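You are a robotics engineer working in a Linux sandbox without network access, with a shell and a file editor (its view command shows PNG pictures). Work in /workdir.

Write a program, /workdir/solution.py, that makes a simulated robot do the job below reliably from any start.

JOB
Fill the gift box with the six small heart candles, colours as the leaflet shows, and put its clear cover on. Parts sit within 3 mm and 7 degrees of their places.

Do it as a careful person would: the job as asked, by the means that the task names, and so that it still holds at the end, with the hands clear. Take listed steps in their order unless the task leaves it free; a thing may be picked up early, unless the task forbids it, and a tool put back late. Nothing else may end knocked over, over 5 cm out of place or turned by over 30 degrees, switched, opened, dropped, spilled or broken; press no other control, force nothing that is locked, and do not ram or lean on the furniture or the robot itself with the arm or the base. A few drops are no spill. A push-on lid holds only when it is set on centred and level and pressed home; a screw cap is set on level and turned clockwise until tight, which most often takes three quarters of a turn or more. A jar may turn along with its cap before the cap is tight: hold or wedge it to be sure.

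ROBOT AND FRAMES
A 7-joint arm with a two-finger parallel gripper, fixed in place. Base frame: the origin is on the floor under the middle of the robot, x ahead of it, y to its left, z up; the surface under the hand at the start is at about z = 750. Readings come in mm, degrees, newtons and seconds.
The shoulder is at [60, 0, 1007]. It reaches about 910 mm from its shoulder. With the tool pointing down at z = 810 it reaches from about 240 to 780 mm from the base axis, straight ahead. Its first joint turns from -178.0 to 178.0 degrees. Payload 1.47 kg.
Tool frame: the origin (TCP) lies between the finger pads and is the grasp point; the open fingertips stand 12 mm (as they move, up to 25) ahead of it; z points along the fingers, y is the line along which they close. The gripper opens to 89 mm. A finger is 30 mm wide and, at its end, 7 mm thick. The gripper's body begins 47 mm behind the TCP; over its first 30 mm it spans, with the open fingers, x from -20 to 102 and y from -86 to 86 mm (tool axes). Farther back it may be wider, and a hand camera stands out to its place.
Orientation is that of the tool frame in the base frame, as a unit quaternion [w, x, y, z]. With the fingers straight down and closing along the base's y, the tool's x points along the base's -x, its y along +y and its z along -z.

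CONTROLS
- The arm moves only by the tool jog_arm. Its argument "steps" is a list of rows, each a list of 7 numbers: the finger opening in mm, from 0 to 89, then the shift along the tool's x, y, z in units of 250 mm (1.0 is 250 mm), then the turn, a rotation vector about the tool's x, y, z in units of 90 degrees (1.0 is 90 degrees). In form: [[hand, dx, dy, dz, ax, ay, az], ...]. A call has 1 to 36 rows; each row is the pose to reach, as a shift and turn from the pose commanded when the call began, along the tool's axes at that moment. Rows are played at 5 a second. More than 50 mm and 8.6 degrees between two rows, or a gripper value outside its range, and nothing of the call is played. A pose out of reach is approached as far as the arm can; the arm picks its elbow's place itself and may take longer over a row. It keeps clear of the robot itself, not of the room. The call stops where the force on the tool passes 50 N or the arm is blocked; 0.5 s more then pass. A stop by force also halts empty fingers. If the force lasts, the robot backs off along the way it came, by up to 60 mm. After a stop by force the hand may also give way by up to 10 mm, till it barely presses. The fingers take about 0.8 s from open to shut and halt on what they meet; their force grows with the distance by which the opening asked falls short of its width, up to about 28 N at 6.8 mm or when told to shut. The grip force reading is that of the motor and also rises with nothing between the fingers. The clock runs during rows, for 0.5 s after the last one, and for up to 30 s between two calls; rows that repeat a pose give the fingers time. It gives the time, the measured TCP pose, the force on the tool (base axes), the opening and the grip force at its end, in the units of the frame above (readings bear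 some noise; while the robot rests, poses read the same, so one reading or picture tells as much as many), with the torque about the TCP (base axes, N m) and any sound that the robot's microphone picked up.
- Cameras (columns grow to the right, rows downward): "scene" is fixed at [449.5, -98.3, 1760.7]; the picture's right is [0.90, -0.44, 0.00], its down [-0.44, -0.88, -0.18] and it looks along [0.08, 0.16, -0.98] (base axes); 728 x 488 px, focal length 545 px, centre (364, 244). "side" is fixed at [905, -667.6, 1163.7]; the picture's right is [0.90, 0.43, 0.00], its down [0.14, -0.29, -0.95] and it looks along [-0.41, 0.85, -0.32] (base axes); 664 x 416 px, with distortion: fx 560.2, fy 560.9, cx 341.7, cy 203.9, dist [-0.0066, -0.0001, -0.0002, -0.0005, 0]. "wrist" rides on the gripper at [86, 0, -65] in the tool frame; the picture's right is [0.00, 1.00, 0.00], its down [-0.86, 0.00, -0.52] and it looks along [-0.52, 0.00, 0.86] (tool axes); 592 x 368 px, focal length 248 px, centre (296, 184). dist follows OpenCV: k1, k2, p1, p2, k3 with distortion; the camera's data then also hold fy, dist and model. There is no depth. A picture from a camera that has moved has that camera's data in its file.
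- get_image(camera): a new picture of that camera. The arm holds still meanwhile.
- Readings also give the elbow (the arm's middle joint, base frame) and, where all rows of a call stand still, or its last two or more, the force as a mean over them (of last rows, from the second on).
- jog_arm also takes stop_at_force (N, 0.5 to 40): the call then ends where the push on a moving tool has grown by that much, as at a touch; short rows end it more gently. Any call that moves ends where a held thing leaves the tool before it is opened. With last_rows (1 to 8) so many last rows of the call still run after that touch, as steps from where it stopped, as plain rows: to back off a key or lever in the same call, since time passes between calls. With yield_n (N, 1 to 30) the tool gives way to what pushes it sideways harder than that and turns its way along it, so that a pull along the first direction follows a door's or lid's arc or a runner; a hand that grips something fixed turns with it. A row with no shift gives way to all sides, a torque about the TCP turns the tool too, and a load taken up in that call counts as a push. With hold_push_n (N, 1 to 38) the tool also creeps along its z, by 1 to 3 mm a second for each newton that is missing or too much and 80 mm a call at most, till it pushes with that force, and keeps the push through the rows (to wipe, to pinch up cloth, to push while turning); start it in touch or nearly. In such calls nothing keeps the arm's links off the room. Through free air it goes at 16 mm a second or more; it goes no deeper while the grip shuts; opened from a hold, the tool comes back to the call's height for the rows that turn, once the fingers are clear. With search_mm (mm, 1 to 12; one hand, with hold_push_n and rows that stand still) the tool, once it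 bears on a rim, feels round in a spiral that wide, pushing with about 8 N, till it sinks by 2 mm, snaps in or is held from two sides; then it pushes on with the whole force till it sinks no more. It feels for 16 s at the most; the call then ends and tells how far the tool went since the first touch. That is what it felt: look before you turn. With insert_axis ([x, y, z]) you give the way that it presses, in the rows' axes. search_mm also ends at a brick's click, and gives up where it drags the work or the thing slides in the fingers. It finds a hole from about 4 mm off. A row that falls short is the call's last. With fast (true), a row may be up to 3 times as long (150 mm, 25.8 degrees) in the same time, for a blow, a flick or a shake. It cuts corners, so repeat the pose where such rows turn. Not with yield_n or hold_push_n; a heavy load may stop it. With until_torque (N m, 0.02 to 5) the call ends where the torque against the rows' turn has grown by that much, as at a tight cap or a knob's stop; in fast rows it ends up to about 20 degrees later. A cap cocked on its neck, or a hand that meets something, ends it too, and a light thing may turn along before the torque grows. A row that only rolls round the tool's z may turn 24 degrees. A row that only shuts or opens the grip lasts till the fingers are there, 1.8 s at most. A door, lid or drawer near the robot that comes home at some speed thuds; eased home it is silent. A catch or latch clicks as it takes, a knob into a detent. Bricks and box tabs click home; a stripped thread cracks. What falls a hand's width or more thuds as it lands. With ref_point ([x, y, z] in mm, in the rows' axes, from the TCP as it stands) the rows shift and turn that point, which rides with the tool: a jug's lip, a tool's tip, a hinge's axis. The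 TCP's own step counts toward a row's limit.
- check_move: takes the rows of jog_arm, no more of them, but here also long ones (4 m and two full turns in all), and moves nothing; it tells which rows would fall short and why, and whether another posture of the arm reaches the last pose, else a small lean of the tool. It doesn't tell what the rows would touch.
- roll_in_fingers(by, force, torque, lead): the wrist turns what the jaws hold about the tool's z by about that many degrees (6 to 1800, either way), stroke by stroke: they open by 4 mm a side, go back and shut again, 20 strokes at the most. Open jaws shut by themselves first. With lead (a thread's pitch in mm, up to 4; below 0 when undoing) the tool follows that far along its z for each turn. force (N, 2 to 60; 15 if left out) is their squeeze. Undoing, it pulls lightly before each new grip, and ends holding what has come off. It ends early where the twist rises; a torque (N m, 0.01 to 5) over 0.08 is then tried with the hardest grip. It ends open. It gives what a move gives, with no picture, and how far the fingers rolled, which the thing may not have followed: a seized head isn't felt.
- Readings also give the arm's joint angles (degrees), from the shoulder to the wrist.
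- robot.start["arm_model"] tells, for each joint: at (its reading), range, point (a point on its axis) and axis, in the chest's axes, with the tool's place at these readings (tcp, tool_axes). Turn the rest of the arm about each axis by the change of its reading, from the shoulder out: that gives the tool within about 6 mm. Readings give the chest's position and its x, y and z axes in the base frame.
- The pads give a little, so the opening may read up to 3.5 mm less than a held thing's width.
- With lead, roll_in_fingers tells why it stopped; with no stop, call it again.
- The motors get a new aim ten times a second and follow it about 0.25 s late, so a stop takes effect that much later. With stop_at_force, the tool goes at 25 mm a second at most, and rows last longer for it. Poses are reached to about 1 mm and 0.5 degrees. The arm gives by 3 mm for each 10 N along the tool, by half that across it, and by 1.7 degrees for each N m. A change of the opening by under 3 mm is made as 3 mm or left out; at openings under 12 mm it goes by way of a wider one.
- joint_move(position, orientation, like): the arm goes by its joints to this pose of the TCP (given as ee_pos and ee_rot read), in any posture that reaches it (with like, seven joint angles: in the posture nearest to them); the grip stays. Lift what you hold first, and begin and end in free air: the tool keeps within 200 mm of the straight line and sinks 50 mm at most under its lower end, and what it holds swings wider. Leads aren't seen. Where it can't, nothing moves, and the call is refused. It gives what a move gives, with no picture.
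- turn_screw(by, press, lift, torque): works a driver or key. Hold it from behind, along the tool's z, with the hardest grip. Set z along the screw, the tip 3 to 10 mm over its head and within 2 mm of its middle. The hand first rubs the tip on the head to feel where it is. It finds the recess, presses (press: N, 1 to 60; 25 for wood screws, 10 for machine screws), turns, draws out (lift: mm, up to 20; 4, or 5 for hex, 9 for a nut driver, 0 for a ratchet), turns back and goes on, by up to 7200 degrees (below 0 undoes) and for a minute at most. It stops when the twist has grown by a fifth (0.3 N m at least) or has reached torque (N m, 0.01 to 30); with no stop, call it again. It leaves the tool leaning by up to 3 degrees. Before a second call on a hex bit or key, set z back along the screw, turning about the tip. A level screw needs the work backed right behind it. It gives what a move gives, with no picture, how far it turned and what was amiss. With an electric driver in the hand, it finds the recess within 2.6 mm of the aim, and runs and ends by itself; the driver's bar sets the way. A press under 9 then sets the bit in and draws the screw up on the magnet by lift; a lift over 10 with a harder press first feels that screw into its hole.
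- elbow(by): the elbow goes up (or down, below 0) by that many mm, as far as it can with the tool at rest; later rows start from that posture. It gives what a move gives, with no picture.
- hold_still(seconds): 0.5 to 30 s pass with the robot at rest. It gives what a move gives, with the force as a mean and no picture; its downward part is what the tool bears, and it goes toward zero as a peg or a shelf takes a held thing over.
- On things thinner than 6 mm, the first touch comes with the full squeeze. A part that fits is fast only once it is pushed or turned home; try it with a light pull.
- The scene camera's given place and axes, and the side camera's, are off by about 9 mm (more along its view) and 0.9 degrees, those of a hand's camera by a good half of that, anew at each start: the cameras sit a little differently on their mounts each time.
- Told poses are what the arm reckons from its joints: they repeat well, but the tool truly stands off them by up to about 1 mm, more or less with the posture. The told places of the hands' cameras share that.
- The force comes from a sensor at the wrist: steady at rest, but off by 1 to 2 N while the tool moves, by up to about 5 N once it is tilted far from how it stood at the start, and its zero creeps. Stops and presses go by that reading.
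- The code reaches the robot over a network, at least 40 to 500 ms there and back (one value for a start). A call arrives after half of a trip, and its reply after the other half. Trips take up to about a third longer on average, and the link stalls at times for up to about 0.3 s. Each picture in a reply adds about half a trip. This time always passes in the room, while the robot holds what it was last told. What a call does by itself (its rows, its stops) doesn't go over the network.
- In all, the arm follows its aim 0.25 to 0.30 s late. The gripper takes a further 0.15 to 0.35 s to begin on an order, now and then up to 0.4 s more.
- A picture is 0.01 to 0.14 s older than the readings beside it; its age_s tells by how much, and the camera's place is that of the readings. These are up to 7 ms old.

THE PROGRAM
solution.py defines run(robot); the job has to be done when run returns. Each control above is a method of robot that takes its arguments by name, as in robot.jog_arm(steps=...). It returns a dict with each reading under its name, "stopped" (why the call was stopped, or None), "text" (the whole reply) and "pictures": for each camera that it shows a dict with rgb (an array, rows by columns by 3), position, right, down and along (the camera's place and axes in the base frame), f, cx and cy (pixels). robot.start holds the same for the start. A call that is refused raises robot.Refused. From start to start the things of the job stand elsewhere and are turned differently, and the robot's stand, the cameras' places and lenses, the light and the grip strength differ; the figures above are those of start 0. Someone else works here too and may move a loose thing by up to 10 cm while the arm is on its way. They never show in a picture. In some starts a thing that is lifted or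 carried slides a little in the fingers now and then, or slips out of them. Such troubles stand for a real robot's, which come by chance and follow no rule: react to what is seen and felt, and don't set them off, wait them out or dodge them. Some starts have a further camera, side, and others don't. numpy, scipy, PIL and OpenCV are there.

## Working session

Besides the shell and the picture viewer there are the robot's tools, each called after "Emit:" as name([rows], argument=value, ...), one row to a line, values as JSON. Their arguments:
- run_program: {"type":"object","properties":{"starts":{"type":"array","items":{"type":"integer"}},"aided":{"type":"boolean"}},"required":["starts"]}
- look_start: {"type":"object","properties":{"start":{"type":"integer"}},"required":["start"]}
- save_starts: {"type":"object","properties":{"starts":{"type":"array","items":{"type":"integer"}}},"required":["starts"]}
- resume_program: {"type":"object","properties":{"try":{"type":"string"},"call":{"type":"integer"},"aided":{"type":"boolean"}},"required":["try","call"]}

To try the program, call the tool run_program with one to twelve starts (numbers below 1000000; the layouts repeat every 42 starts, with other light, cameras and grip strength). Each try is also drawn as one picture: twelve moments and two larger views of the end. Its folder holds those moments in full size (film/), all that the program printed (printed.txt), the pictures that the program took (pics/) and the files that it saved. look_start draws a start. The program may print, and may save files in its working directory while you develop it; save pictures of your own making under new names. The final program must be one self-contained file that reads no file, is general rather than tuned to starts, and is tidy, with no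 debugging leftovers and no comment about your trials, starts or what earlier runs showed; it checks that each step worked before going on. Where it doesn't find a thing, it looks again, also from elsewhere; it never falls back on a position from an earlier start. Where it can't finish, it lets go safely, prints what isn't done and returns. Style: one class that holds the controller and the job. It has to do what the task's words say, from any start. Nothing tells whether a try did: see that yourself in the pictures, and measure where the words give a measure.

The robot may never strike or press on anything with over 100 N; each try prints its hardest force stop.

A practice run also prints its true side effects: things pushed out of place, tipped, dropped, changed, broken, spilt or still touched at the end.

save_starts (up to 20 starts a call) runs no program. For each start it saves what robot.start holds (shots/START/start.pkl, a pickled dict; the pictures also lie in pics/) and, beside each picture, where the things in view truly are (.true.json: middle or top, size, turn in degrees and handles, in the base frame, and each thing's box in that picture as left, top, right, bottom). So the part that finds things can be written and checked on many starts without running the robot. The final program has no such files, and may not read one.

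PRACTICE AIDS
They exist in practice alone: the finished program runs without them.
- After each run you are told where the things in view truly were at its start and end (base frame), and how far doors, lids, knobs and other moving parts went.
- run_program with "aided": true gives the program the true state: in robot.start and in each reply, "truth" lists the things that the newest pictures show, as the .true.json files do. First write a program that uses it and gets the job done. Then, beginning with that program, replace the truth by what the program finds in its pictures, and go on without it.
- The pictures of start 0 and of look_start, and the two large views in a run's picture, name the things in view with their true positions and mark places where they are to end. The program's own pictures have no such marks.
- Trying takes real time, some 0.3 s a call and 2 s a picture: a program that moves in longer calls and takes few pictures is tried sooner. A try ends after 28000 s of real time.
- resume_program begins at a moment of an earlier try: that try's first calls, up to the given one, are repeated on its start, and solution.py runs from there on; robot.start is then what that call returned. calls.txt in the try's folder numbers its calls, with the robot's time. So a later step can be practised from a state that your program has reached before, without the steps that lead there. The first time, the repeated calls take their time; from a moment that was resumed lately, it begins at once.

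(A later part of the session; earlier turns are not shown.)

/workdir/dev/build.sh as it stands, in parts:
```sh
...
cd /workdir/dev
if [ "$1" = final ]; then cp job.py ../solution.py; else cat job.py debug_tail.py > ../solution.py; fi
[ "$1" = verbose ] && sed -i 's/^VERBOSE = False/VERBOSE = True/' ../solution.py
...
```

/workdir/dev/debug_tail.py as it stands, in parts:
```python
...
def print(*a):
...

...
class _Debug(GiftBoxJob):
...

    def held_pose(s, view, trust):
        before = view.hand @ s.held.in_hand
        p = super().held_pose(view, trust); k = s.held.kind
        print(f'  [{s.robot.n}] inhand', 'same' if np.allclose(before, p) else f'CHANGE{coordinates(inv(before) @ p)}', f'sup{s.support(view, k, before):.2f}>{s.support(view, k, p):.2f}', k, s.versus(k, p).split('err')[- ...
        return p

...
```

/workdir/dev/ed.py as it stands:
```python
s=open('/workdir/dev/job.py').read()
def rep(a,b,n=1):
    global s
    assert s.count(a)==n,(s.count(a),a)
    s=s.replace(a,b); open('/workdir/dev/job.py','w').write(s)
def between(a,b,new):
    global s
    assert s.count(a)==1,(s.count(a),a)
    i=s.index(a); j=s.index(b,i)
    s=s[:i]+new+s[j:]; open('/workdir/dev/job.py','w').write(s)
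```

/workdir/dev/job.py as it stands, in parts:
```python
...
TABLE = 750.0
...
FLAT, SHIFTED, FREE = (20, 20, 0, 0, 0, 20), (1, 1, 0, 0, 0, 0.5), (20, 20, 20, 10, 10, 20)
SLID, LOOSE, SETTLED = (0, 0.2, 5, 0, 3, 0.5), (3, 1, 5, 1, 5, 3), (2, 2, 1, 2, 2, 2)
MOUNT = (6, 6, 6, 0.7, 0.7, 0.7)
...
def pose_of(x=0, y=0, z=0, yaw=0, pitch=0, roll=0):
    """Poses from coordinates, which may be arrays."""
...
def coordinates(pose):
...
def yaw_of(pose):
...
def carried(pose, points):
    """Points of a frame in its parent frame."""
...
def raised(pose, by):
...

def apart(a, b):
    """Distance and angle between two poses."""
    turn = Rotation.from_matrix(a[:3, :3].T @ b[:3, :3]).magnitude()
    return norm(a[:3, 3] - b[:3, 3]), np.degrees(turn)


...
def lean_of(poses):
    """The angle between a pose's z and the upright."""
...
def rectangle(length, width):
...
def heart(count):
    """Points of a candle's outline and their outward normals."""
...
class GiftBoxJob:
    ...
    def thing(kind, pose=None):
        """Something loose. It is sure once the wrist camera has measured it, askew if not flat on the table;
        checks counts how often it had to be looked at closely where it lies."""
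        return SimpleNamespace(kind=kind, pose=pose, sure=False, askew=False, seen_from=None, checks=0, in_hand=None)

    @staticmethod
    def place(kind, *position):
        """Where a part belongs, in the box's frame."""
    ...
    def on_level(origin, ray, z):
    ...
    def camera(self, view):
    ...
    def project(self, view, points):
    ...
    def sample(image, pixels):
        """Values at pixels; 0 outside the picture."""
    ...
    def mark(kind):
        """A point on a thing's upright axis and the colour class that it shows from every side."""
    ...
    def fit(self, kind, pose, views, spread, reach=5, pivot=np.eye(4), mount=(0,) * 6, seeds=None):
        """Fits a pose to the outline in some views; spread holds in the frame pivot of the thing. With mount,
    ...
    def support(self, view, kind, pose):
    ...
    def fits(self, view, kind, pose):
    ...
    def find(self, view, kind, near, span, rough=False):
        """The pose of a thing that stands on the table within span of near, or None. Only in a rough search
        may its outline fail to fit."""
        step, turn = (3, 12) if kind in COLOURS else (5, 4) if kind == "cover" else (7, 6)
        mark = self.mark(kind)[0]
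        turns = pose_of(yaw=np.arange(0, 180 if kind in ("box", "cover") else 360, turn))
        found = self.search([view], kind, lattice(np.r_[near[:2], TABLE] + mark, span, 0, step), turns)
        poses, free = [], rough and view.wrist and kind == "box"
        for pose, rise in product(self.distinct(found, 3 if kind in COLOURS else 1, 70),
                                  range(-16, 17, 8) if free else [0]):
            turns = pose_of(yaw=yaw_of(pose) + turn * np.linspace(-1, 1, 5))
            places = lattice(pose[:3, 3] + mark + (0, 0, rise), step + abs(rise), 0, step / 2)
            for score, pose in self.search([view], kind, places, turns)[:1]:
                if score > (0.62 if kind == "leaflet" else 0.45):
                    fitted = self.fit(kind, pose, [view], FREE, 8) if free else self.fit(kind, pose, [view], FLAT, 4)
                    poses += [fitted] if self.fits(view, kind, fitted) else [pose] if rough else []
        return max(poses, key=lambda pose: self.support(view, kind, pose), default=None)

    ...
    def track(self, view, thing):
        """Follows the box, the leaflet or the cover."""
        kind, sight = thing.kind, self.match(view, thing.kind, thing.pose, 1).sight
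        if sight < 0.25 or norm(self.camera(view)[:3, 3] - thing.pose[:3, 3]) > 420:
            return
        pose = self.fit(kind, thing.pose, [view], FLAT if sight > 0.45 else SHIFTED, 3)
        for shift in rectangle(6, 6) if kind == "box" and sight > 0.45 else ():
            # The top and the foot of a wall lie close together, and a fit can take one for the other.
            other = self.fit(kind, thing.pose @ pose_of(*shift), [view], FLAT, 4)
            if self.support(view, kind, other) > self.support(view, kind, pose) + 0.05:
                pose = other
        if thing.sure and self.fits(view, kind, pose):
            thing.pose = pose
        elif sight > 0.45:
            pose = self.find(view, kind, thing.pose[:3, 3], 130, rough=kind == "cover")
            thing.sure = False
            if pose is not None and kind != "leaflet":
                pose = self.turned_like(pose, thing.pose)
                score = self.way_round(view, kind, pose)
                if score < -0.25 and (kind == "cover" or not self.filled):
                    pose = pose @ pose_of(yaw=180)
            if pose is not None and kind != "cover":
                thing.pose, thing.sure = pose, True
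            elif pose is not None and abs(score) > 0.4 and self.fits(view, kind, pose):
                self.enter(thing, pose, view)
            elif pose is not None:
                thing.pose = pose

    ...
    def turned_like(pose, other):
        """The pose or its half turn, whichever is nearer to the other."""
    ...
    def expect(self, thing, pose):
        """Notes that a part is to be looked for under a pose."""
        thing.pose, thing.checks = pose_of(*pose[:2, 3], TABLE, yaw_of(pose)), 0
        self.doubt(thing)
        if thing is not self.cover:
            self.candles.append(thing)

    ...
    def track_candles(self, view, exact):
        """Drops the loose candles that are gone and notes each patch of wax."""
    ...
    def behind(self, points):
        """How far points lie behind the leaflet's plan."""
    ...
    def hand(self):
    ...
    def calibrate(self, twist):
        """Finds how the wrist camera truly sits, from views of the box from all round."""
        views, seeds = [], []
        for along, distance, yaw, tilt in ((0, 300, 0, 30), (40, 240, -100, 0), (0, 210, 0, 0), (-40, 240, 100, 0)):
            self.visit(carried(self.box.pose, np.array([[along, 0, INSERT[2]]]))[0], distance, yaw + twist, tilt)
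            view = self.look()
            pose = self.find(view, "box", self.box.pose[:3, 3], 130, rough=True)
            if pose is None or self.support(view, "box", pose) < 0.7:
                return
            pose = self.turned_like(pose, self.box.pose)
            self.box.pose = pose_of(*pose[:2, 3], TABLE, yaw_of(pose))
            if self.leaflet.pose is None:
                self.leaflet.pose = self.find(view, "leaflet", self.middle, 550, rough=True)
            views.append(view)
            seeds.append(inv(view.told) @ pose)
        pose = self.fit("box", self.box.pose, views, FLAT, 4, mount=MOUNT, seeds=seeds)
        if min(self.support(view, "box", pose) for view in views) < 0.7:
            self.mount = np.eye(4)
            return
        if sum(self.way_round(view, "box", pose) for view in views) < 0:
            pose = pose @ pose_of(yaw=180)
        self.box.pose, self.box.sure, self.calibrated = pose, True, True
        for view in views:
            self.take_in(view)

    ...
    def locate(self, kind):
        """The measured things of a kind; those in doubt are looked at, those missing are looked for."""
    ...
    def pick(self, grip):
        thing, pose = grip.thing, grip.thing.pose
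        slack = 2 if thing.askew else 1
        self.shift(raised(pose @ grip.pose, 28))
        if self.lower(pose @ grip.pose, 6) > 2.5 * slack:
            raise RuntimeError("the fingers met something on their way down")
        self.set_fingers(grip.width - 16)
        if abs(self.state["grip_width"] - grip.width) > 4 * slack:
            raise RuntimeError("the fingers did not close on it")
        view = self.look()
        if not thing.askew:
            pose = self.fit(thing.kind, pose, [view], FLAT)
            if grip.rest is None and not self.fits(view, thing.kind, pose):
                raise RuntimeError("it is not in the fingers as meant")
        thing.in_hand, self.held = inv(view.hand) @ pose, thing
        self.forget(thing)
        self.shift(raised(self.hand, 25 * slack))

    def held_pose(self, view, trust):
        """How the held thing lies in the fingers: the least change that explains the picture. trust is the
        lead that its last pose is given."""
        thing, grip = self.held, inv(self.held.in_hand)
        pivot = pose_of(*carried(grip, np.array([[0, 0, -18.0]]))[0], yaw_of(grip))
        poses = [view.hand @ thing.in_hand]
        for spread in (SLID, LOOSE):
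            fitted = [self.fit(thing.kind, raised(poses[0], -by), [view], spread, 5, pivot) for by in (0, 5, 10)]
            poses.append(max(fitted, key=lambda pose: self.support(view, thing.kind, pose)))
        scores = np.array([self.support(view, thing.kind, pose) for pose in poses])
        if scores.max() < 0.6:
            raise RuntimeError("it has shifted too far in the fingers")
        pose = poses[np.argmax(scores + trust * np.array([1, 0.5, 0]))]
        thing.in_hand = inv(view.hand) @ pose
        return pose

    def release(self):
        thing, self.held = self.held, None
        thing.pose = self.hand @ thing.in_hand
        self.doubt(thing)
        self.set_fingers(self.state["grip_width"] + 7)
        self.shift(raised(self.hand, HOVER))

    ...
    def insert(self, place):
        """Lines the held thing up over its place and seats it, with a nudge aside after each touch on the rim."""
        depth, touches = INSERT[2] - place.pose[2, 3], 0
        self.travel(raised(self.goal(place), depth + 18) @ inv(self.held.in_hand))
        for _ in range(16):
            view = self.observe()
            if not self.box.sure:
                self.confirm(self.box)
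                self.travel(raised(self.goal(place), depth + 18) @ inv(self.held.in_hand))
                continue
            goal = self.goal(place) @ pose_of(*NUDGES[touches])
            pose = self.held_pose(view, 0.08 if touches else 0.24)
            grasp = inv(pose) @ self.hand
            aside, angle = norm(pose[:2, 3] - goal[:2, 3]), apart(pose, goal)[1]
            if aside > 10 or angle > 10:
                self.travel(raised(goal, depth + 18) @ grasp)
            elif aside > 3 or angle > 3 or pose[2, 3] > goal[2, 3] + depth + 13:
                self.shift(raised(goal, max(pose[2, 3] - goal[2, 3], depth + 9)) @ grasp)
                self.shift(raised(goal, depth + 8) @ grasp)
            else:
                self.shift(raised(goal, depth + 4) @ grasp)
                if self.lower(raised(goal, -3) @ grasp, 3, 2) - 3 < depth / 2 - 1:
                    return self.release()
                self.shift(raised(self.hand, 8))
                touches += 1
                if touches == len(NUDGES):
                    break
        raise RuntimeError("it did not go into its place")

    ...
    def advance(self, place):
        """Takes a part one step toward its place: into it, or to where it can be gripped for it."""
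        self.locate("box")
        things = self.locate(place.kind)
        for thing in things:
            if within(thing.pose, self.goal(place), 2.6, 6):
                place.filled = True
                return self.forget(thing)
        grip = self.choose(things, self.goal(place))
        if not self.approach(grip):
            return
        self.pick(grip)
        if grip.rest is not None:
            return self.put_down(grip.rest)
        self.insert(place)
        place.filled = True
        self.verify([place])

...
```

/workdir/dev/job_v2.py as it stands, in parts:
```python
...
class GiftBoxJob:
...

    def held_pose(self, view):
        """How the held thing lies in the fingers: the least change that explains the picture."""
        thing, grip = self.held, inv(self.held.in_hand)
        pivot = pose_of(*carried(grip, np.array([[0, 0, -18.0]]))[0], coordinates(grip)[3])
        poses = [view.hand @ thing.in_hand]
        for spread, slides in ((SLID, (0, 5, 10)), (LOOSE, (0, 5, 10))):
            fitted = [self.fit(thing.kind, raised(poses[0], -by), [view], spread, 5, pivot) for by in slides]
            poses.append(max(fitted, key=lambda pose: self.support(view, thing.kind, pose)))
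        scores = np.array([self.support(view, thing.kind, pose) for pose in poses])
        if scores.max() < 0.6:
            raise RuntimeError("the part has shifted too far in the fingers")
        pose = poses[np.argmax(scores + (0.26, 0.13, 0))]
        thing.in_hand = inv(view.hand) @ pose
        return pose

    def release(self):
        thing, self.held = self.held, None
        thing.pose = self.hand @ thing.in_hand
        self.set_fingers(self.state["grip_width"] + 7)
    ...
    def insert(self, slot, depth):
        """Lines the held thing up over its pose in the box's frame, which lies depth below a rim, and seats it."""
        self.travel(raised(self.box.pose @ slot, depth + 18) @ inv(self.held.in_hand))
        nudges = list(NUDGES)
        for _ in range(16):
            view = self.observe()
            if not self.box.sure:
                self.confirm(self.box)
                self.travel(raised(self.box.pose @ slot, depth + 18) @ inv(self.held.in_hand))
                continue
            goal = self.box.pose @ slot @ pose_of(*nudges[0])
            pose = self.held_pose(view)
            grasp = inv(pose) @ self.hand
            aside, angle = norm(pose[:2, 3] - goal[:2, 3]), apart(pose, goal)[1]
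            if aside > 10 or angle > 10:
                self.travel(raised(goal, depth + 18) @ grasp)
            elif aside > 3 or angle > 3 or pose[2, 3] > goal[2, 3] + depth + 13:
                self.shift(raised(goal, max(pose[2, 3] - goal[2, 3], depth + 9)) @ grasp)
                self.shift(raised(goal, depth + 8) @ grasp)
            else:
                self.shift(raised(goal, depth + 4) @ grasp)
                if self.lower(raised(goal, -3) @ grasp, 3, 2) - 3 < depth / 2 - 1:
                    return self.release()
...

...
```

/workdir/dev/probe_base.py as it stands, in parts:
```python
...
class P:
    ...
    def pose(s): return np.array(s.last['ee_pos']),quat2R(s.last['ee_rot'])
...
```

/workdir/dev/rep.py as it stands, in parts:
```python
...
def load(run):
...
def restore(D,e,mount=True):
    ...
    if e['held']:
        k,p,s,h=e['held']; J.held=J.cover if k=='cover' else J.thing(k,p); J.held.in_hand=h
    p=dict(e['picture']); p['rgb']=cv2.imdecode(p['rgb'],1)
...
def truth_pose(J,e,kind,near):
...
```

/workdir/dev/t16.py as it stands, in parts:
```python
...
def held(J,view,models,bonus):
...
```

```bash
cd /workdir/dev && export OMP_NUM_THREADS=1 && cat > t20.py <<'EOF'
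from rep import *
from multiprocessing import Pool
S=[s for s in pickle.load(open('ins.pkl','rb')) if s['es'][2]['held'][0]!='cover' and len(s['es'])>=4]
def pivot_of(h):
    grip=inv(h); return pose_of(*carried(grip,np.array([[0,0,-18.0]]))[0],yaw_of(grip))
M=dict(lev=(3,1,0,0,0,3),levz=(3,1,0.25,0,0.3,3),slid=SLID,loose=LOOSE,loose2=(3,1,5,0,5,3))
def one(s):
    D=dict(start=s['start'],table=np.zeros(1)); e=s['es'][-1]; J,v=restore(D,e); kind=J.held.kind
    tb,_=truth_pose(J,e,'box',J.box.pose[:3,3]); p=J.fit('box',tb,[v],FLAT,4); q=J.fit('box',p,[v],(20,20,3,0,0,20),3)
    boxes=dict(flat=p,z=q,zflat=pose_of(*q[:2,3],TABLE,yaw_of(q)))
    Jp,vp=restore(D,s['es'][1]); pa=min([c for c in Jp.candles if c.kind==kind],key=lambda c:norm(c.pose[:3,3]-vp.hand[:3,3])).pose
    a=Jp.fit(kind,pa,[vp],FLAT); h=inv(vp.hand)@a; p0=v.hand@h; piv=pivot_of(h)
    C=dict(same=p0)
    for k,sp in M.items():
        C[k]=max([J.fit(kind,raised(p0,-by),[v],sp,5,piv) for by in ((0,5,10) if sp[2]>1 else (0,))],key=lambda p:J.support(v,kind,p))
    _,t=truth_pose(J,e,kind,carried(p0,np.array([[0,0,12.]]))[0])
    if t['tilt']>90: return
    E={}
    for k,c in C.items():
        mid=carried(c,np.array([[0,0,12.]]))
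        for b,bp in boxes.items():
            err=carried(inv(bp),mid)[0]-carried(inv(tb),np.array([t['centre']]))[0]
            err=(pose_of(yaw=-yaw_of(v.hand))@tb)[:3,:3]@err
            E[k,b]=np.r_[err,(yaw_of(inv(bp)@c)-(t['yaw']-yaw_of(tb))+180)%360-180,lean_of(c)-t['tilt']]
    return dict(run=s['run'],n=e['n'],E=E,sup={k:J.support(v,kind,c) for k,c in C.items()},psup=Jp.support(vp,kind,a),n_views=s['n'],tilt=t['tilt'],chg={k:coordinates(inv(piv)@inv(p0)@c@piv) for k,c in C.items()})
if __name__=='__main__':
    with Pool(2) as P: O=[o for o in P.map(one,S) if o]
    pickle.dump(O,open('R20.pkl','wb'))
EOF
time python t20.py; cat > t21.py <<'EOF'
import pickle,numpy as np
from numpy.linalg import norm
np.set_printoptions(precision=2,suppress=True,linewidth=200)
O=pickle.load(open('R20.pkl','rb'))
def ev(name,bonus,b):
    K=[max(bonus,key=lambda k:o['sup'][k]+bonus[k]) for o in O]
    A=np.array([o['E'][k,b] for o,k in zip(O,K)]); d=norm(A[:,:2],axis=1)+abs(A[:,3])*.35
    print(f'{name:28s}{b:6s}','mean',A.mean(0),'sd',A.std(0),'p50/90/max %.2f %.2f %.2f'%(np.median(d),np.percentile(d,90),d.max()),'>2.5:',(d>2.5).sum(),'>3:',(d>3).sum(),{k:K.count(k) for k in bonus})
for b in ('flat','z','zflat'):
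    for bonus in (dict(same=.24,slid=.12,loose=0),dict(same=.12,slid=.06,loose=0),dict(loose=0),dict(loose2=0),dict(lev=.1,loose=0),dict(levz=.06,loose=0),dict(same=.15,lev=.1,slid=.05,loose=0),dict(same=.1,lev=.06,loose=0)):
        ev(' '.join(f'{k}{v}' for k,v in bonus.items())[:28],bonus,b)
EOF
python t21.py
```

```text
same0.24 slid0.12 loose0    flat   mean [ 0.51  0.04  0.29 -0.02 -0.03] sd [0.91 0.64 0.6  1.18 0.86] p50/90/max 1.13 2.31 5.08 >2.5: 22 >3: 10 {'same': 217, 'slid': 16, 'loose': 12}
same0.12 slid0.06 loose0    flat   mean [ 0.96 -0.    0.73 -0.1   0.24] sd [1.11 0.62 1.04 0.72 1.26] p50/90/max 1.33 2.86 3.94 >2.5: 43 >3: 19 {'same': 141, 'slid': 29, 'loose': 75}
loose0                      flat   mean [ 1.21 -0.03  0.92 -0.    0.56] sd [1.16 0.6  1.17 0.77 1.44] p50/90/max 1.67 3.11 4.31 >2.5: 55 >3: 28 {'loose': 245}
loose20                     flat   mean [ 1.22 -0.02  0.93  0.03  0.56] sd [1.17 0.6  1.18 0.76 1.44] p50/90/max 1.70 3.12 4.23 >2.5: 56 >3: 28 {'loose2': 245}
lev0.1 loose0               flat   mean [ 0.86 -0.06  0.62 -0.05  0.11] sd [1.09 0.65 0.96 0.88 1.2 ] p50/90/max 1.38 2.74 4.18 >2.5: 38 >3: 16 {'lev': 191, 'loose': 54}
levz0.06 loose0             flat   mean [ 1.01 -0.04  0.76 -0.01  0.2 ] sd [1.12 0.62 1.04 0.82 1.2 ] p50/90/max 1.47 2.87 4.05 >2.5: 45 >3: 20 {'levz': 179, 'loose': 66}
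same0.15 lev0.1 slid0.05 looflat   mean [ 0.71 -0.01  0.46 -0.08  0.01] sd [1.02 0.64 0.81 0.84 1.07] p50/90/max 1.21 2.63 4.18 >2.5: 29 >3: 12 {'same': 157, 'lev': 53, 'slid': 6, 'loose': 29}
same0.1 lev0.06 loose0      flat   mean [ 0.98 -0.01  0.73 -0.09  0.2 ] sd [1.18 0.61 1.03 0.75 1.23] p50/90/max 1.40 2.90 4.31 >2.5: 47 >3: 22 {'same': 129, 'lev': 40, 'loose': 76}
same0.24 slid0.12 loose0    z      mean [ 0.66  0.04  0.67 -0.01 -0.03] sd [0.91 0.6  0.75 1.18 0.86] p50/90/max 1.17 2.43 4.90 >2.5: 23 >3: 11 {'same': 217, 'slid': 16, 'loose': 12}
same0.12 slid0.06 loose0    z      mean [ 1.11 -0.    1.1  -0.09  0.24] sd [1.08 0.58 1.08 0.72 1.26] p50/90/max 1.36 2.92 4.38 >2.5: 45 >3: 22 {'same': 141, 'slid': 29, 'loose': 75}
loose0                      z      mean [ 1.37 -0.03  1.3   0.01  0.56] sd [1.1  0.58 1.13 0.77 1.44] p50/90/max 1.79 3.19 4.38 >2.5: 56 >3: 30 {'loose': 245}
loose20                     z      mean [ 1.37 -0.02  1.31  0.04  0.56] sd [1.11 0.57 1.14 0.77 1.44] p50/90/max 1.79 3.20 4.48 >2.5: 54 >3: 32 {'loose2': 245}
lev0.1 loose0               z      mean [ 1.01 -0.06  1.   -0.04  0.11] sd [1.02 0.63 0.96 0.89 1.2 ] p50/90/max 1.38 2.78 4.38 >2.5: 39 >3: 19 {'lev': 191, 'loose': 54}
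levz0.06 loose0             z      mean [ 1.16 -0.04  1.14  0.    0.2 ] sd [1.06 0.6  1.03 0.83 1.2 ] p50/90/max 1.50 2.97 4.38 >2.5: 45 >3: 24 {'levz': 179, 'loose': 66}
same0.15 lev0.1 slid0.05 looz      mean [ 0.86 -0.02  0.83 -0.07  0.01] sd [0.99 0.61 0.9  0.84 1.07] p50/90/max 1.20 2.64 3.97 >2.5: 32 >3: 13 {'same': 157, 'lev': 53, 'slid': 6, 'loose': 29}
same0.1 lev0.06 loose0      z      mean [ 1.13 -0.01  1.11 -0.08  0.2 ] sd [1.14 0.58 1.08 0.76 1.23] p50/90/max 1.38 3.08 4.38 >2.5: 51 >3: 26 {'same': 129, 'lev': 40, 'loose': 76}
same0.24 slid0.12 loose0    zflat  mean [ 0.66  0.04  0.29 -0.01 -0.03] sd [0.91 0.6  0.6  1.18 0.86] p50/90/max 1.17 2.43 4.90 >2.5: 23 >3: 11 {'same': 217, 'slid': 16, 'loose': 12}
same0.12 slid0.06 loose0    zflat  mean [ 1.11 -0.    0.73 -0.09  0.24] sd [1.08 0.58 1.04 0.72 1.26] p50/90/max 1.36 2.92 4.38 >2.5: 45 >3: 22 {'same': 141, 'slid': 29, 'loose': 75}
loose0                      zflat  mean [ 1.37 -0.03  0.92  0.01  0.56] sd [1.1  0.58 1.17 0.77 1.44] p50/90/max 1.79 3.19 4.38 >2.5: 56 >3: 30 {'loose': 245}
loose20                     zflat  mean [ 1.37 -0.02  0.93  0.04  0.56] sd [1.11 0.57 1.18 0.77 1.44] p50/90/max 1.79 3.20 4.48 >2.5: 54 >3: 32 {'loose2': 245}
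lev0.1 loose0               zflat  mean [ 1.01 -0.06  0.62 -0.04  0.11] sd [1.02 0.63 0.96 0.89 1.2 ] p50/90/max 1.38 2.78 4.38 >2.5: 39 >3: 19 {'lev': 191, 'loose': 54}
levz0.06 loose0             zflat  mean [ 1.16 -0.04  0.76  0.    0.2 ] sd [1.06 0.6  1.04 0.83 1.2 ] p50/90/max 1.50 2.97 4.38 >2.5: 45 >3: 24 {'levz': 179, 'loose': 66}
same0.15 lev0.1 slid0.05 loozflat  mean [ 0.86 -0.02  0.46 -0.07  0.01] sd [0.99 0.61 0.81 0.84 1.07] p50/90/max 1.20 2.64 3.97 >2.5: 32 >3: 13 {'same': 157, 'lev': 53, 'slid': 6, 'loose': 29}
same0.1 lev0.06 loose0      zflat  mean [ 1.13 -0.01  0.73 -0.08  0.2 ] sd [1.14 0.58 1.03 0.76 1.23] p50/90/max 1.38 3.08 4.38 >2.5: 51 >3: 26 {'same': 129, 'lev': 40, 'loose': 76}
real	0m24.906s
user	0m45.777s
sys	0m2.160s
```

```bash
cd /workdir/dev && cat > t22.py <<'EOF'
import pickle,numpy as np
from numpy.linalg import norm
np.set_printoptions(precision=1,suppress=True,linewidth=200)
O=pickle.load(open('R20.pkl','rb'))
for o in O:
    a=o['E']['same','flat']
    if norm(a[:2])+abs(a[3])*.35>2.4 or abs(a[2])>1.6: print(o['run'],o['n'],o['n_views'],'same',a,'loose',o['E']['loose','flat'],'psup %.2f'%o['psup'],*['%s %.2f'%x for x in o['sup'].items()])
A=np.array([o['E']['loose','flat'] for o in O]); print(np.corrcoef(A[:,0],A[:,2]),np.polyfit(A[:,2],A[:,0],1),(A[:,0]-A[:,2]*.9).std())
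A=np.array([o['E']['same','flat'] for o in O]); print(np.corrcoef(A[:,0],A[:,2]))
EOF
python t22.py
```

```text
017_start8 77 2 same [ 2.5  0.2  1.1 -0.6  0.3] loose [ 2.   0.1  0.7 -0.3  0.2] psup 0.96 same 0.94 lev 0.94 levz 0.92 slid 0.94 loose 0.96 loose2 0.96
017_start9 27 5 same [ 0.5  1.1  1.4  4.8 -0.6] loose [2.9 0.2 2.9 0.1 0.2] psup 0.87 same 0.67 lev 0.75 levz 0.73 slid 0.77 loose 0.84 loose2 0.85
017_start9 57 4 same [ 2.5 -0.2  1.9 -1.3  4.5] loose [ 0.8 -0.2  2.4 -0.   3.2] psup 0.92 same 0.22 lev 0.92 levz 0.95 slid 0.92 loose 0.98 loose2 0.97
018_start0 219 3 same [-0.2  0.4 -2.1 -0.3 -5.1] loose [ 0.1  0.3 -1.2 -1.8 -4.1] psup 0.69 same 0.79 lev 0.79 levz 0.80 slid 0.83 loose 0.84 loose2 0.86
019_start0 203 8 same [-1.6 -0.9 -1.9 -2.5 -6.7] loose [-1.3 -1.5 -1.1 -2.4 -4.6] psup 0.74 same 0.81 lev 0.82 levz 0.82 slid 0.81 loose 0.82 loose2 0.82
020_start12 112 4 same [ 0.5 -0.4  1.4  5.8 -3.5] loose [ 1.5  0.4  1.9  0.6 -0.7] psup 0.90 same 0.57 lev 0.87 levz 0.87 slid 0.74 loose 0.95 loose2 0.95
020_start14 331 3 same [ 1.9 -0.3  0.5  3.1 -1.6] loose [ 1.4  0.3  0.4  0.6 -1.3] psup 0.88 same 0.79 lev 0.91 levz 0.92 slid 0.90 loose 0.93 loose2 0.93
021_start13 26 2 same [ 1.1  0.6  0.9 -4.   0.1] loose [ 1.2 -0.1  0.8 -0.1 -0. ] psup 0.96 same 0.76 lev 0.95 levz 0.95 slid 0.87 loose 0.96 loose2 0.96
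021_start13 96 2 same [ 2.2  1.   0.1 -1.3 -0.4] loose [ 1.8  0.9 -0.3 -1.3 -0.2] psup 0.97 same 0.87 lev 0.87 levz 0.85 slid 0.89 loose 0.87 loose2 0.87
021_start16 52 2 same [ 1.   0.4 -0.2 -4.2 -0.1] loose [ 2.4 -0.   1.3 -0.8 -0.6] psup 0.90 same 0.75 lev 0.91 levz 0.92 slid 0.85 loose 0.95 loose2 0.96
021_start16 152 2 same [ 2.5 -0.4  0.3  1.2  0.4] loose [ 3.4 -0.6  1.4  0.9  0.7] psup 0.94 same 0.87 lev 0.90 levz 0.91 slid 0.91 loose 0.96 loose2 0.97
021_start18 24 5 same [ 0.5 -2.4 -0.4 -0.8 -0.4] loose [ 1.4 -2.3  0.3 -0.4 -2.6] psup 0.87 same 0.84 lev 0.87 levz 0.87 slid 0.88 loose 0.89 loose2 0.89
021_start22 27 2 same [-0.5  1.1  0.4  4.3 -1.5] loose [ 3.   0.1  2.8  0.1 -2.4] psup 0.89 same 0.80 lev 0.87 levz 0.87 slid 0.84 loose 0.93 loose2 0.93
021_start22 44 2 same [-0.8 -1.9  0.3 -4.8  0.1] loose [ 1.9 -0.4  2.2 -0.   0.3] psup 0.88 same 0.83 lev 0.79 levz 0.87 slid 0.86 loose 0.99 loose2 0.99
021_start22 124 2 same [-1.5  1.3  0.3  5.7  0.7] loose [ 1.8 -0.2  2.6  0.6  1.2] psup 0.85 same 0.71 lev 0.74 levz 0.83 slid 0.77 loose 0.96 loose2 0.95
022_start18 130 2 same [ 2.2 -1.4 -0.   1.2  0.3] loose [ 2.3 -1.6 -0.3  1.3  1.8] psup 0.96 same 0.88 lev 0.93 levz 0.93 slid 0.92 loose 0.93 loose2 0.93
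022_start24 28 2 same [ 1.2 -0.9  0.2 -2.7 -0.2] loose [ 0.7 -1.4  0.5  0.8 -0.8] psup 0.91 same 0.69 lev 0.92 levz 0.92 slid 0.84 loose 0.93 loose2 0.93
022_start24 139 2 same [-0.3  1.7  0.5  2.1  0.3] loose [ 1.6  1.1  1.8 -0.2  1.3] psup 0.83 same 0.76 lev 0.82 levz 0.82 slid 0.79 loose 0.86 loose2 0.86
023_start26 99 9 same [ 3.   0.4  0.8  2.2 -0.7] loose [ 1.9  0.8 -0.4 -0.2 -0.2] psup 0.90 same 0.73 lev 0.89 levz 0.90 slid 0.89 loose 0.95 loose2 0.95
023_start26 161 3 same [ 3.7 -0.7  0.7  3.9 -0.7] loose [ 2.2 -0.3 -0.   1.5 -0.4] psup 0.88 same 0.80 lev 0.91 levz 0.94 slid 0.86 loose 0.95 loose2 0.95
023_start27 339 3 same [-1.6 -0.9  0.1 -3.3 -0.7] loose [ 0.3 -0.6  2.2 -0.9  0.1] psup 0.74 same 0.69 lev 0.75 levz 0.82 slid 0.84 loose 0.96 loose2 0.96
023_start29 121 2 same [ 2.3 -0.6  2.7  6.4  5.6] loose [ 0.8  0.3  0.4  1.6 -0.7] psup 0.89 same 0.25 lev 0.32 levz 0.50 slid 0.74 loose 0.95 loose2 0.95
023_start55 82 2 same [ 1.2  0.1  5.5 -0.3  5.9] loose [-0.6 -0.  -0.9 -0.4 -1.3] psup 0.96 same 0.25 lev 0.46 levz 0.46 slid 0.89 loose 0.96 loose2 0.96
023_start58 34 4 same [ 1.3  0.4  1.  -5.1 -1.5] loose [ 2.3 -0.2  1.4 -1.1 -1.1] psup 0.96 same 0.70 lev 0.94 levz 0.94 slid 0.81 loose 0.94 loose2 0.94
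023_start58 110 3 same [-1.6  0.7 -0.7 -2.7 -0.8] loose [-1.4  0.3 -1.5 -0.3 -0.8] psup 0.92 same 0.56 lev 0.70 levz 0.71 slid 0.68 loose 0.70 loose2 0.69
023_start63 46 2 same [ 1.7  0.7  1.3 -4.4 -0.3] loose [ 1.3 -0.   1.1 -1.  -1.8] psup 0.95 same 0.69 lev 0.90 levz 0.90 slid 0.84 loose 0.92 loose2 0.91
[[1.  0.8]
 [0.8 1. ]] [0.7 0.5] 0.782129885583511
[[1.  0.3]
 [0.3 1. ]]
```

```bash
cd /workdir/dev && export OMP_NUM_THREADS=1 && python - <<'EOF'
s=open('t20.py').read()
s=s.replace("M=dict(lev=(3,1,0,0,0,3),levz=(3,1,0.25,0,0.3,3),slid=SLID,loose=LOOSE,loose2=(3,1,5,0,5,3))","M=dict(slid=SLID,loose=LOOSE,stiff=(3,1,5,0.1,0.5,3),stiff2=(3,1,5,0.1,1,3))")
s=s.replace("    _,t=truth_pose(J,e,kind,","""    sups={k:J.support(v,kind,c) for k,c in C.items()}
    mid0=carried(p0,np.array([[0,0,12.]]))[0]
    for k in ('loose','stiff','stiff2'):
      for nm,f in (('ray',lambda d:min(d,0)),('rayb',lambda d:min(d-.5,0)),('rayt',lambda d:d if d<-1.2 else 0)):
        c=C[k]; mid=carried(c,np.array([[0,0,12.]]))[0]; ray=mid-J.camera(v)[:3,3]; dz=mid[2]-mid0[2]
        C[k+nm]=pose_of(*(ray*(f(dz)-dz)/ray[2]))@c; sups[k+nm]=sups[k]
    _,t=truth_pose(J,e,kind,""").replace("sup={k:J.support(v,kind,c) for k,c in C.items()},psup","sup=sups,psup")
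open('t20.py','w').write(s)
s=open('t21.py').read()
s=s[:s.index("for b in")]+'''for b in ('flat','z'):
    for bonus in [dict(same=.24,slid=.12,loose=0)]+[{k+n:0} for k in ('loose','stiff','stiff2') for n in ('ray','rayb','rayt')]+[dict(same=.08,looseray=0),dict(same=.12,looseray=0),dict(stiffray=.05,looseray=0)]:
        ev(' '.join(f'{k}{v}' for k,v in bonus.items())[:28],bonus,b)
'''
open('t21.py','w').write(s)
EOF
python t20.py; python t21.py
```

```text
same0.24 slid0.12 loose0    flat   mean [ 0.51  0.04  0.29 -0.02 -0.03] sd [0.91 0.64 0.6  1.18 0.86] p50/90/max 1.13 2.31 5.08 >2.5: 22 >3: 10 {'same': 217, 'slid': 16, 'loose': 12}
looseray0                   flat   mean [ 0.44 -0.04  0.09 -0.    0.56] sd [0.84 0.6  0.57 0.77 1.44] p50/90/max 1.13 1.94 3.50 >2.5: 6 >3: 3 {'looseray': 245}
looserayb0                  flat   mean [ 0.23 -0.04 -0.11 -0.    0.56] sd [0.87 0.6  0.67 0.77 1.44] p50/90/max 1.10 1.92 3.50 >2.5: 7 >3: 3 {'looserayb': 245}
looserayt0                  flat   mean [ 0.54 -0.04  0.18 -0.    0.56] sd [0.85 0.6  0.54 0.77 1.44] p50/90/max 1.14 1.99 3.64 >2.5: 8 >3: 4 {'looserayt': 245}
stiffray0                   flat   mean [ 0.42 -0.04  0.04  0.04  0.03] sd [0.94 0.6  0.69 0.73 0.94] p50/90/max 1.15 2.14 3.47 >2.5: 8 >3: 3 {'stiffray': 245}
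stiffrayb0                  flat   mean [ 0.25 -0.04 -0.13  0.04  0.03] sd [1.02 0.6  0.8  0.73 0.94] p50/90/max 1.13 2.12 3.70 >2.5: 10 >3: 5 {'stiffrayb': 245}
stiffrayt0                  flat   mean [ 0.5  -0.04  0.11  0.04  0.03] sd [0.94 0.6  0.68 0.73 0.94] p50/90/max 1.15 2.15 3.60 >2.5: 10 >3: 4 {'stiffrayt': 245}
stiff2ray0                  flat   mean [ 0.46 -0.04  0.06  0.04  0.04] sd [0.88 0.6  0.65 0.73 0.91] p50/90/max 1.16 2.04 3.43 >2.5: 6 >3: 2 {'stiff2ray': 245}
stiff2rayb0                 flat   mean [ 0.27 -0.04 -0.12  0.04  0.04] sd [0.95 0.6  0.75 0.73 0.91] p50/90/max 1.12 2.07 3.45 >2.5: 8 >3: 3 {'stiff2rayb': 245}
stiff2rayt0                 flat   mean [ 0.53 -0.04  0.13  0.04  0.04] sd [0.89 0.6  0.65 0.73 0.91] p50/90/max 1.16 2.12 3.59 >2.5: 7 >3: 3 {'stiff2rayt': 245}
same0.08 looseray0          flat   mean [ 0.48 -0.01  0.18 -0.09  0.33] sd [0.79 0.6  0.5  0.69 1.32] p50/90/max 1.06 1.95 3.01 >2.5: 7 >3: 2 {'same': 125, 'looseray': 120}
same0.12 looseray0          flat   mean [ 0.47 -0.01  0.19 -0.1   0.18] sd [0.79 0.61 0.48 0.67 1.2 ] p50/90/max 1.04 1.95 3.00 >2.5: 7 >3: 1 {'same': 157, 'looseray': 88}
stiffray0.05 looseray0      flat   mean [ 0.45 -0.03  0.07  0.04  0.  ] sd [0.89 0.6  0.6  0.72 0.99] p50/90/max 1.12 2.08 3.47 >2.5: 6 >3: 2 {'stiffray': 235, 'looseray': 10}
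same0.24 slid0.12 loose0    z      mean [ 0.66  0.04  0.67 -0.01 -0.03] sd [0.91 0.6  0.75 1.18 0.86] p50/90/max 1.17 2.43 4.90 >2.5: 23 >3: 11 {'same': 217, 'slid': 16, 'loose': 12}
looseray0                   z      mean [ 0.59 -0.04  0.46  0.01  0.56] sd [0.83 0.58 0.67 0.77 1.44] p50/90/max 1.19 2.03 3.49 >2.5: 7 >3: 3 {'looseray': 245}
looserayb0                  z      mean [ 0.38 -0.04  0.27  0.01  0.56] sd [0.85 0.58 0.72 0.77 1.44] p50/90/max 1.11 1.96 3.49 >2.5: 5 >3: 3 {'looserayb': 245}
looserayt0                  z      mean [ 0.69 -0.04  0.56  0.01  0.56] sd [0.83 0.58 0.68 0.77 1.44] p50/90/max 1.20 2.12 3.50 >2.5: 7 >3: 5 {'looserayt': 245}
stiffray0                   z      mean [ 0.58 -0.04  0.42  0.05  0.03] sd [0.9  0.58 0.78 0.73 0.94] p50/90/max 1.20 2.14 3.17 >2.5: 7 >3: 2 {'stiffray': 245}
stiffrayb0                  z      mean [ 0.4  -0.04  0.25  0.05  0.03] sd [0.98 0.58 0.86 0.73 0.94] p50/90/max 1.17 2.10 3.62 >2.5: 10 >3: 2 {'stiffrayb': 245}
stiffrayt0                  z      mean [ 0.65 -0.04  0.49  0.05  0.03] sd [0.9  0.58 0.79 0.73 0.94] p50/90/max 1.20 2.19 3.45 >2.5: 8 >3: 3 {'stiffrayt': 245}
stiff2ray0                  z      mean [ 0.61 -0.04  0.44  0.05  0.04] sd [0.85 0.58 0.75 0.73 0.91] p50/90/max 1.17 2.07 3.16 >2.5: 7 >3: 2 {'stiff2ray': 245}
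stiff2rayb0                 z      mean [ 0.42 -0.04  0.26  0.05  0.04] sd [0.91 0.58 0.81 0.73 0.91] p50/90/max 1.14 2.04 3.40 >2.5: 8 >3: 1 {'stiff2rayb': 245}
stiff2rayt0                 z      mean [ 0.68 -0.04  0.51  0.05  0.04] sd [0.85 0.58 0.76 0.73 0.91] p50/90/max 1.18 2.11 3.45 >2.5: 7 >3: 3 {'stiff2rayt': 245}
same0.08 looseray0          z      mean [ 0.63 -0.02  0.56 -0.08  0.33] sd [0.78 0.56 0.64 0.69 1.32] p50/90/max 1.11 2.00 3.02 >2.5: 8 >3: 1 {'same': 125, 'looseray': 120}
same0.12 looseray0          z      mean [ 0.62 -0.02  0.57 -0.09  0.18] sd [0.78 0.58 0.65 0.67 1.2 ] p50/90/max 1.09 2.04 2.93 >2.5: 8 >3: 0 {'same': 157, 'looseray': 88}
stiffray0.05 looseray0      z      mean [ 0.6  -0.04  0.45  0.05  0.  ] sd [0.85 0.58 0.7  0.73 0.99] p50/90/max 1.18 2.07 3.17 >2.5: 6 >3: 2 {'stiffray': 235, 'looseray': 10}
```

```bash
cd /workdir/dev && export OMP_NUM_THREADS=1 && python - <<'EOF'
from ed import *
between('    def held_pose(self, view, trust):','    def release(self):','''    def held_pose(self, view):
        """How the held thing lies in the fingers; its last pose stands unless another fits clearly better."""
        thing, grip = self.held, inv(self.held.in_hand)
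        pivot = pose_of(*carried(grip, np.array([[0, 0, -18.0]]))[0], yaw_of(grip))
        poses = [view.hand @ thing.in_hand]
        poses += [self.fit(thing.kind, raised(poses[0], -by), [view], LOOSE, 5, pivot) for by in (0, 5, 10)]
        scores = np.array([self.support(view, thing.kind, pose) for pose in poses])
        if scores.max() < 0.6:
            raise RuntimeError("it has shifted too far in the fingers")
        pose = poses[np.argmax(scores + (0.12, 0, 0, 0))]
        # One picture tells distance poorly, but the thing cannot have risen in the fingers.
        middle, first = (carried(each, self.mark(thing.kind)[0][None])[0] for each in (pose, view.hand @ thing.taken))
        eye = self.camera(view)[:3, 3]
        pose = pose_of(*self.on_level(eye, middle - eye, min(middle[2], first[2])) - middle) @ pose
        thing.in_hand = inv(view.hand) @ pose
        return pose

''')
rep("self.held_pose(view, 0.08 if touches else 0.24)","self.held_pose(view)")
rep("        thing.in_hand, self.held = inv(view.hand) @ pose, thing\n","        thing.taken = thing.in_hand = inv(view.hand) @ pose\n        self.held = thing\n")
rep('''        checks counts how often it had to be looked at closely where it lies."""
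        return SimpleNamespace(kind=kind, pose=pose, sure=False, askew=False, seen_from=None, checks=0, in_hand=None)
''','''        checks counts how often it had to be looked at closely where it lies. While it is held, in_hand is its
        pose in the hand's frame, and taken what that was at first."""
        return SimpleNamespace(kind=kind, pose=pose, sure=False, askew=False, seen_from=None, checks=0,
                               in_hand=None, taken=None)
''')
rep("SLID, LOOSE, SETTLED = (0, 0.2, 5, 0, 3, 0.5), (3, 1, 5, 1, 5, 3), (2, 2, 1, 2, 2, 2)","LEVEL, LOOSE, SETTLED = (20, 20, 2, 0, 0, 20), (3, 1, 5, 1, 5, 3), (2, 2, 1, 2, 2, 2)")
rep('''        for shift in rectangle(6, 6) if kind == "box" and sight > 0.45 else ():
            # The top and the foot of a wall lie close together, and a fit can take one for the other.
            other = self.fit(kind, thing.pose @ pose_of(*shift), [view], FLAT, 4)
            if self.support(view, kind, other) > self.support(view, kind, pose) + 0.05:
                pose = other
        if thing.sure and self.fits(view, kind, pose):
            thing.pose = pose
''','''        for shift in [(0, 0), *rectangle(6, 6)] if kind == "box" and sight > 0.45 else ():
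            # The top and the foot of a wall lie close together, and a fit can take one for the other.
            other = self.fit(kind, on_table(thing.pose) @ pose_of(*shift), [view], LEVEL, 4)
            if self.support(view, kind, other) > self.support(view, kind, pose) + 0.05:
                pose = other
        if (thing.sure or kind == "box" and sight > 0.45) and self.fits(view, kind, pose):
            thing.pose, thing.sure = pose, True
''')
rep('''def apart(a, b):''','''def on_table(pose):
    return pose_of(*pose[:2, 3], TABLE, yaw_of(pose))


def apart(a, b):''')
rep("thing.pose, thing.checks = pose_of(*pose[:2, 3], TABLE, yaw_of(pose)), 0","thing.pose, thing.checks = on_table(pose), 0")
rep("self.box.pose = pose_of(*pose[:2, 3], TABLE, yaw_of(pose))","self.box.pose = on_table(pose)")
rep('''                if score > (0.62 if kind == "leaflet" else 0.45):
''','''                if kind == "box" and self.box.pose is not None:
                    pose = self.turned_like(pose, self.box.pose)
                if score > (0.62 if kind == "leaflet" else 0.45):
''')
rep('''            pose = self.turned_like(pose, self.box.pose)
            self.box.pose = on_table(pose)
''','''            self.box.pose = on_table(pose)
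''')
rep('''        self.locate("box")
        things = self.locate(place.kind)
        for thing in things:
''','''        things = self.locate(place.kind)
        if not self.box.sure and not any(thing.askew for thing in things):
            return self.locate("box")
        for thing in things:
''')
s=open('debug_tail.py').read()
s=s.replace("def held_pose(s, view, trust):","def held_pose(s, view):").replace("super().held_pose(view, trust)","super().held_pose(view)")
open('debug_tail.py','w').write(s)
s=open('rep.py').read()
s=s.replace("J.held.in_hand=h","J.held.taken=J.held.in_hand=h")
open('rep.py','w').write(s)
EOF
cat > t8.py <<'EOF'
from rep import *
import json
for r in ('023_start27','023_start8','022_start13','023_start63','023_start26'):
    D=load(r); e=D['log'][-1]; J,v=restore(D,e); Li=inv(J.leaflet.pose); seen={}
    for e in D['log']:
        for t in e['truth'] or []:
            if 'centre' in t and not any(k in t['name'] for k in ('box','candle')): seen[t['name']]=t
    print(r,coordinates(J.leaflet.pose))
    if r=='023_start27':
        print('candle',carried(Li,np.array([[705,400,762.]])))
        for k,t in seen.items(): print('  ',k,carried(Li,np.array([t['centre']],float))[0],t.get('size'))
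    else: print('  ',[(k,carried(Li,np.array([t['centre']],float))[0].round()) for k,t in seen.items() if 'frog' in k or 'owl' in k])
EOF
python t8.py; grep -n "NOT THERE" -B4 -A3 ../runs/023_start27/debug.txt | cut -c1-200
```

```text
023_start27 [926.   39.4 750.  -44.7   0.    0. ]
candle [[-410.6  101.2   12. ]]
   toy frog [-630.    72.9   64. ] [52.0, 48.0, 68.0]
   toy owl [-627.5  132.9   96. ] [46.0, 43.0, 60.0]
   toy pig [-674.9  132.5   97. ] [47.0, 44.0, 61.0]
   toy mouse [-680.2   79.5   53. ] [36.0, 33.0, 46.0]
   clear display stand [-702.7  105.1   33. ] [196.0, 104.0, 66.0]
   toy duck [-714.8   81.8   42. ] [20.0, 18.0, 24.0]
   toy chick [-724.4  134.2   97. ] [48.0, 45.0, 63.0]
   toy crab [-752.4   70.1   47. ] [28.0, 26.0, 34.0]
   toy lamb [-789.1   70.3   46. ] [24.0, 22.0, 31.0]
   pink table drawer [-964.7 -200.2  -75. ] None
023_start8 [907.9 -37.2 750.  -47.1   0.    0. ]
   [('toy frog', array([-624.,   63.,   64.])), ('toy owl', array([-624.,  123.,   96.]))]
022_start13 [914.3 110.1 750.  -46.3   0.    0. ]
   [('toy frog', array([-624.,   63.,   64.])), ('toy owl', array([-623.,  123.,   96.]))]
023_start63 [981.7  40.4 750.  -46.    0.    0. ]
   [('toy frog', array([-620.,   69.,   64.])), ('toy owl', array([-619.,  129.,   96.]))]
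023_start26 [962.7  10.5 750.  -44.4   0.    0. ]
   [('toy frog', array([-626.,   71.,   64.])), ('toy owl', array([-623.,  131.,   96.]))]
63-  [120] lower(insert) left 3.0 [ 0.4 -0.4]
64-  [123] SITS True [ 0.1 -0.   0.1] sup0.94/0.69 [ 0.2 -1.  -0. ] yaw0.2 tilt0 t 195.1
65-[123] CHOOSE red [644.6 356.7  92.8] grip [36.1 70.   0. ] stage None 0.2s
66-  [126] MOVED small red heart candle [705.0, 400.0, 762.0] 93.0 tilt 0
67:  [126] NOT THERE
68-[126] SURVEY
69-  [128] joint_move n=0 t=210.1 pos=[255.5, -265.8, 1019.9] w=61.2 F=[0.3, 0.2, 0.7] q=[-53, -29, -1, 135, 0, 74, 0] 
70-  [130] joint_move n=0 t=213.8 pos=[80.2, 329.5, 1020.3] w=61.2 F=[-0.1, 0.3, 0.3] q=[84, -29, 2, 135, 1, 74, -1] 
```

```bash
cd /workdir/dev && export OMP_NUM_THREADS=1 && cat > t23.py <<'EOF'
from rep import *
from multiprocessing import Pool
def one(r):
    D=load(r); e=D['log'][-1]; J,v=restore(D,e); Li=inv(J.leaflet.pose); L=J.leaflet.pose
    out=[r]
    tab=cv2.morphologyEx(D['table'],cv2.MORPH_OPEN,np.ones((5,5)))
    P=carried(Li,J.cells[tab>0]); out.append([int(P[abs(P[:,0]-x)<10,1].max(initial=-999)) for x in (-540,-500,-460,-420,-380,120,160)])
    hits=[]
    for e in D['log']:
        if e['held'] or (e['wrist'] and np.allclose(e['mount'],np.eye(4))): continue
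        J,v=restore(D,e)
        if J.leaflet.pose is None: J.leaflet.pose=L
        def note(view,colour,spot,exact):
            ring = spot + heart(24)[0] * 2.2
            ground = np.maximum(view.classes["table"], view.classes["pale"]) * view.open
            g=J.sample(ground, J.project(view, ring)).mean()
            if g<.1 or J.behind(spot)<=70: return
            p=J.find(view,colour,spot,12,rough=True)
            hits.append((e['n'],'w' if exact else 's',colour,carried(Li,spot[None])[0,:2].round().tolist(),round(float(g),2),None if p is None else round(float(J.support(view,colour,p)),2)))
        J.note_candle=note; J.track_candles(v,e['wrist'])
    return out,hits
if __name__=='__main__':
    R=[d.split('/')[-1] for d in sorted(glob.glob('/workdir/runs/02[123]_*'))]
    with Pool(2) as P:
        for out,hits in P.map(one,R):
            print(*out,len(hits),sorted([h for h in hits if h[-1]],key=lambda h:-h[-1])[:4])
EOF
time python t23.py
```

```text
021_start13 [159, 159, 159, 160, 161, -196, -999] 1 [(2, 's', 'purple', [-649.0, 196.0], 1.0, 0.64)]
021_start16 [370, 161, 160, 160, 157, -999, -999] 1 [(2, 's', 'purple', [-654.0, 194.0], 0.91, 0.71)]
021_start17 [176, 173, 171, 171, 169, -999, -999] 3 [(2, 's', 'red', [-959.0, 215.0], 0.3, 0.7), (2, 's', 'purple', [-647.0, 228.0], 0.91, 0.69), (2, 's', 'red', [-897.0, 222.0], 0.48, 0.38)]
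021_start18 [180, 177, 175, 174, 313, -38, -999] 0 []
021_start19 [160, 161, 161, 161, 168, -152, -999] 1 []
021_start20 [172, 170, 169, 136, 131, -999, -999] 2 [(2, 's', 'purple', [-656.0, 173.0], 0.92, 0.61)]
021_start21 [162, 160, 162, 163, 164, 27, -999] 0 []
021_start22 [166, 162, 162, 162, 164, -999, -999] 1 [(2, 's', 'purple', [-685.0, 198.0], 0.99, 0.62)]
022_start13 [157, 156, 157, 158, 159, -999, -999] 2 [(2, 's', 'purple', [-650.0, 195.0], 1.0, 0.65), (13, 'w', 'purple', [-608.0, 274.0], 0.26, 0.23)]
022_start18 [182, 180, 177, 176, 307, -999, -999] 0 []
022_start19 [170, 169, 169, 169, 167, -143, -999] 1 []
022_start23 [168, 333, 356, 358, 296, 100, -4] 0 []
022_start24 [184, 180, 312, 331, 328, 91, -999] 2 [(2, 's', 'purple', [-623.0, 160.0], 0.82, 0.65)]
022_start25 [170, 168, 167, 165, 324, -999, 294] 0 []
023_start1 [166, 166, 165, 165, 164, -7, -999] 1 []
023_start12 [163, 162, 161, 160, 160, 37, -999] 1 [(2, 's', 'purple', [-659.0, 184.0], 0.89, 0.7)]
023_start14 [153, 152, 152, 154, 124, 106, -286] 1 [(2, 's', 'purple', [-649.0, 189.0], 0.86, 0.66)]
023_start26 [158, 158, 159, 159, 159, 232, -999] 45 [(626, 's', 'purple', [-654.0, 144.0], 1.0, 0.66), (362, 's', 'purple', [-654.0, 143.0], 0.98, 0.65), (391, 's', 'red', [-957.0, 120.0], 0.54, 0.64), (655, 's', 'purple', [-651.0, 142.0], 0.95, 0.64)]
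023_start27 [160, 159, 159, 159, 159, -999, -999] 234 [(333, 'w', 'red', [-413.0, 91.0], 0.46, 0.96), (329, 'w', 'red', [-410.0, 89.0], 0.65, 0.84), (254, 's', 'red', [-403.0, 97.0], 1.0, 0.78), (306, 's', 'red', [-403.0, 97.0], 1.0, 0.78)]
023_start28 [175, 172, 171, 171, 172, 232, 97] 1 [(2, 's', 'purple', [-708.0, 237.0], 0.79, 0.74)]
023_start29 [190, 188, 187, 187, 180, -999, -999] 1 [(2, 's', 'purple', [-605.0, 177.0], 0.95, 0.66)]
023_start55 [154, 195, 177, 165, 158, -999, -999] 2 [(2, 's', 'purple', [-669.0, 140.0], 0.82, 0.67), (2, 's', 'red', [-936.0, 103.0], 0.53, 0.53)]
023_start58 [174, 168, 167, 166, 200, -999, -999] 3 [(2, 's', 'red', [-1010.0, 138.0], 0.64, 0.69), (2, 's', 'red', [-950.0, 133.0], 0.61, 0.43)]
023_start63 [164, 162, 163, 162, 177, 46, -999] 2 [(2, 's', 'purple', [-637.0, 200.0], 0.99, 0.69), (2, 's', 'red', [-947.0, 161.0], 0.43, 0.6)]
023_start8 [154, 156, 157, 160, 162, 47, -999] 3 [(2, 's', 'red', [-938.0, 123.0], 0.24, 0.69), (2, 's', 'purple', [-647.0, 169.0], 0.8, 0.66)]
023_start9 [149, 151, 152, 153, 170, -177, -999] 1 [(2, 's', 'purple', [-672.0, 148.0], 0.85, 0.64)]
real	0m45.779s
user	1m2.642s
sys	0m1.102s
```

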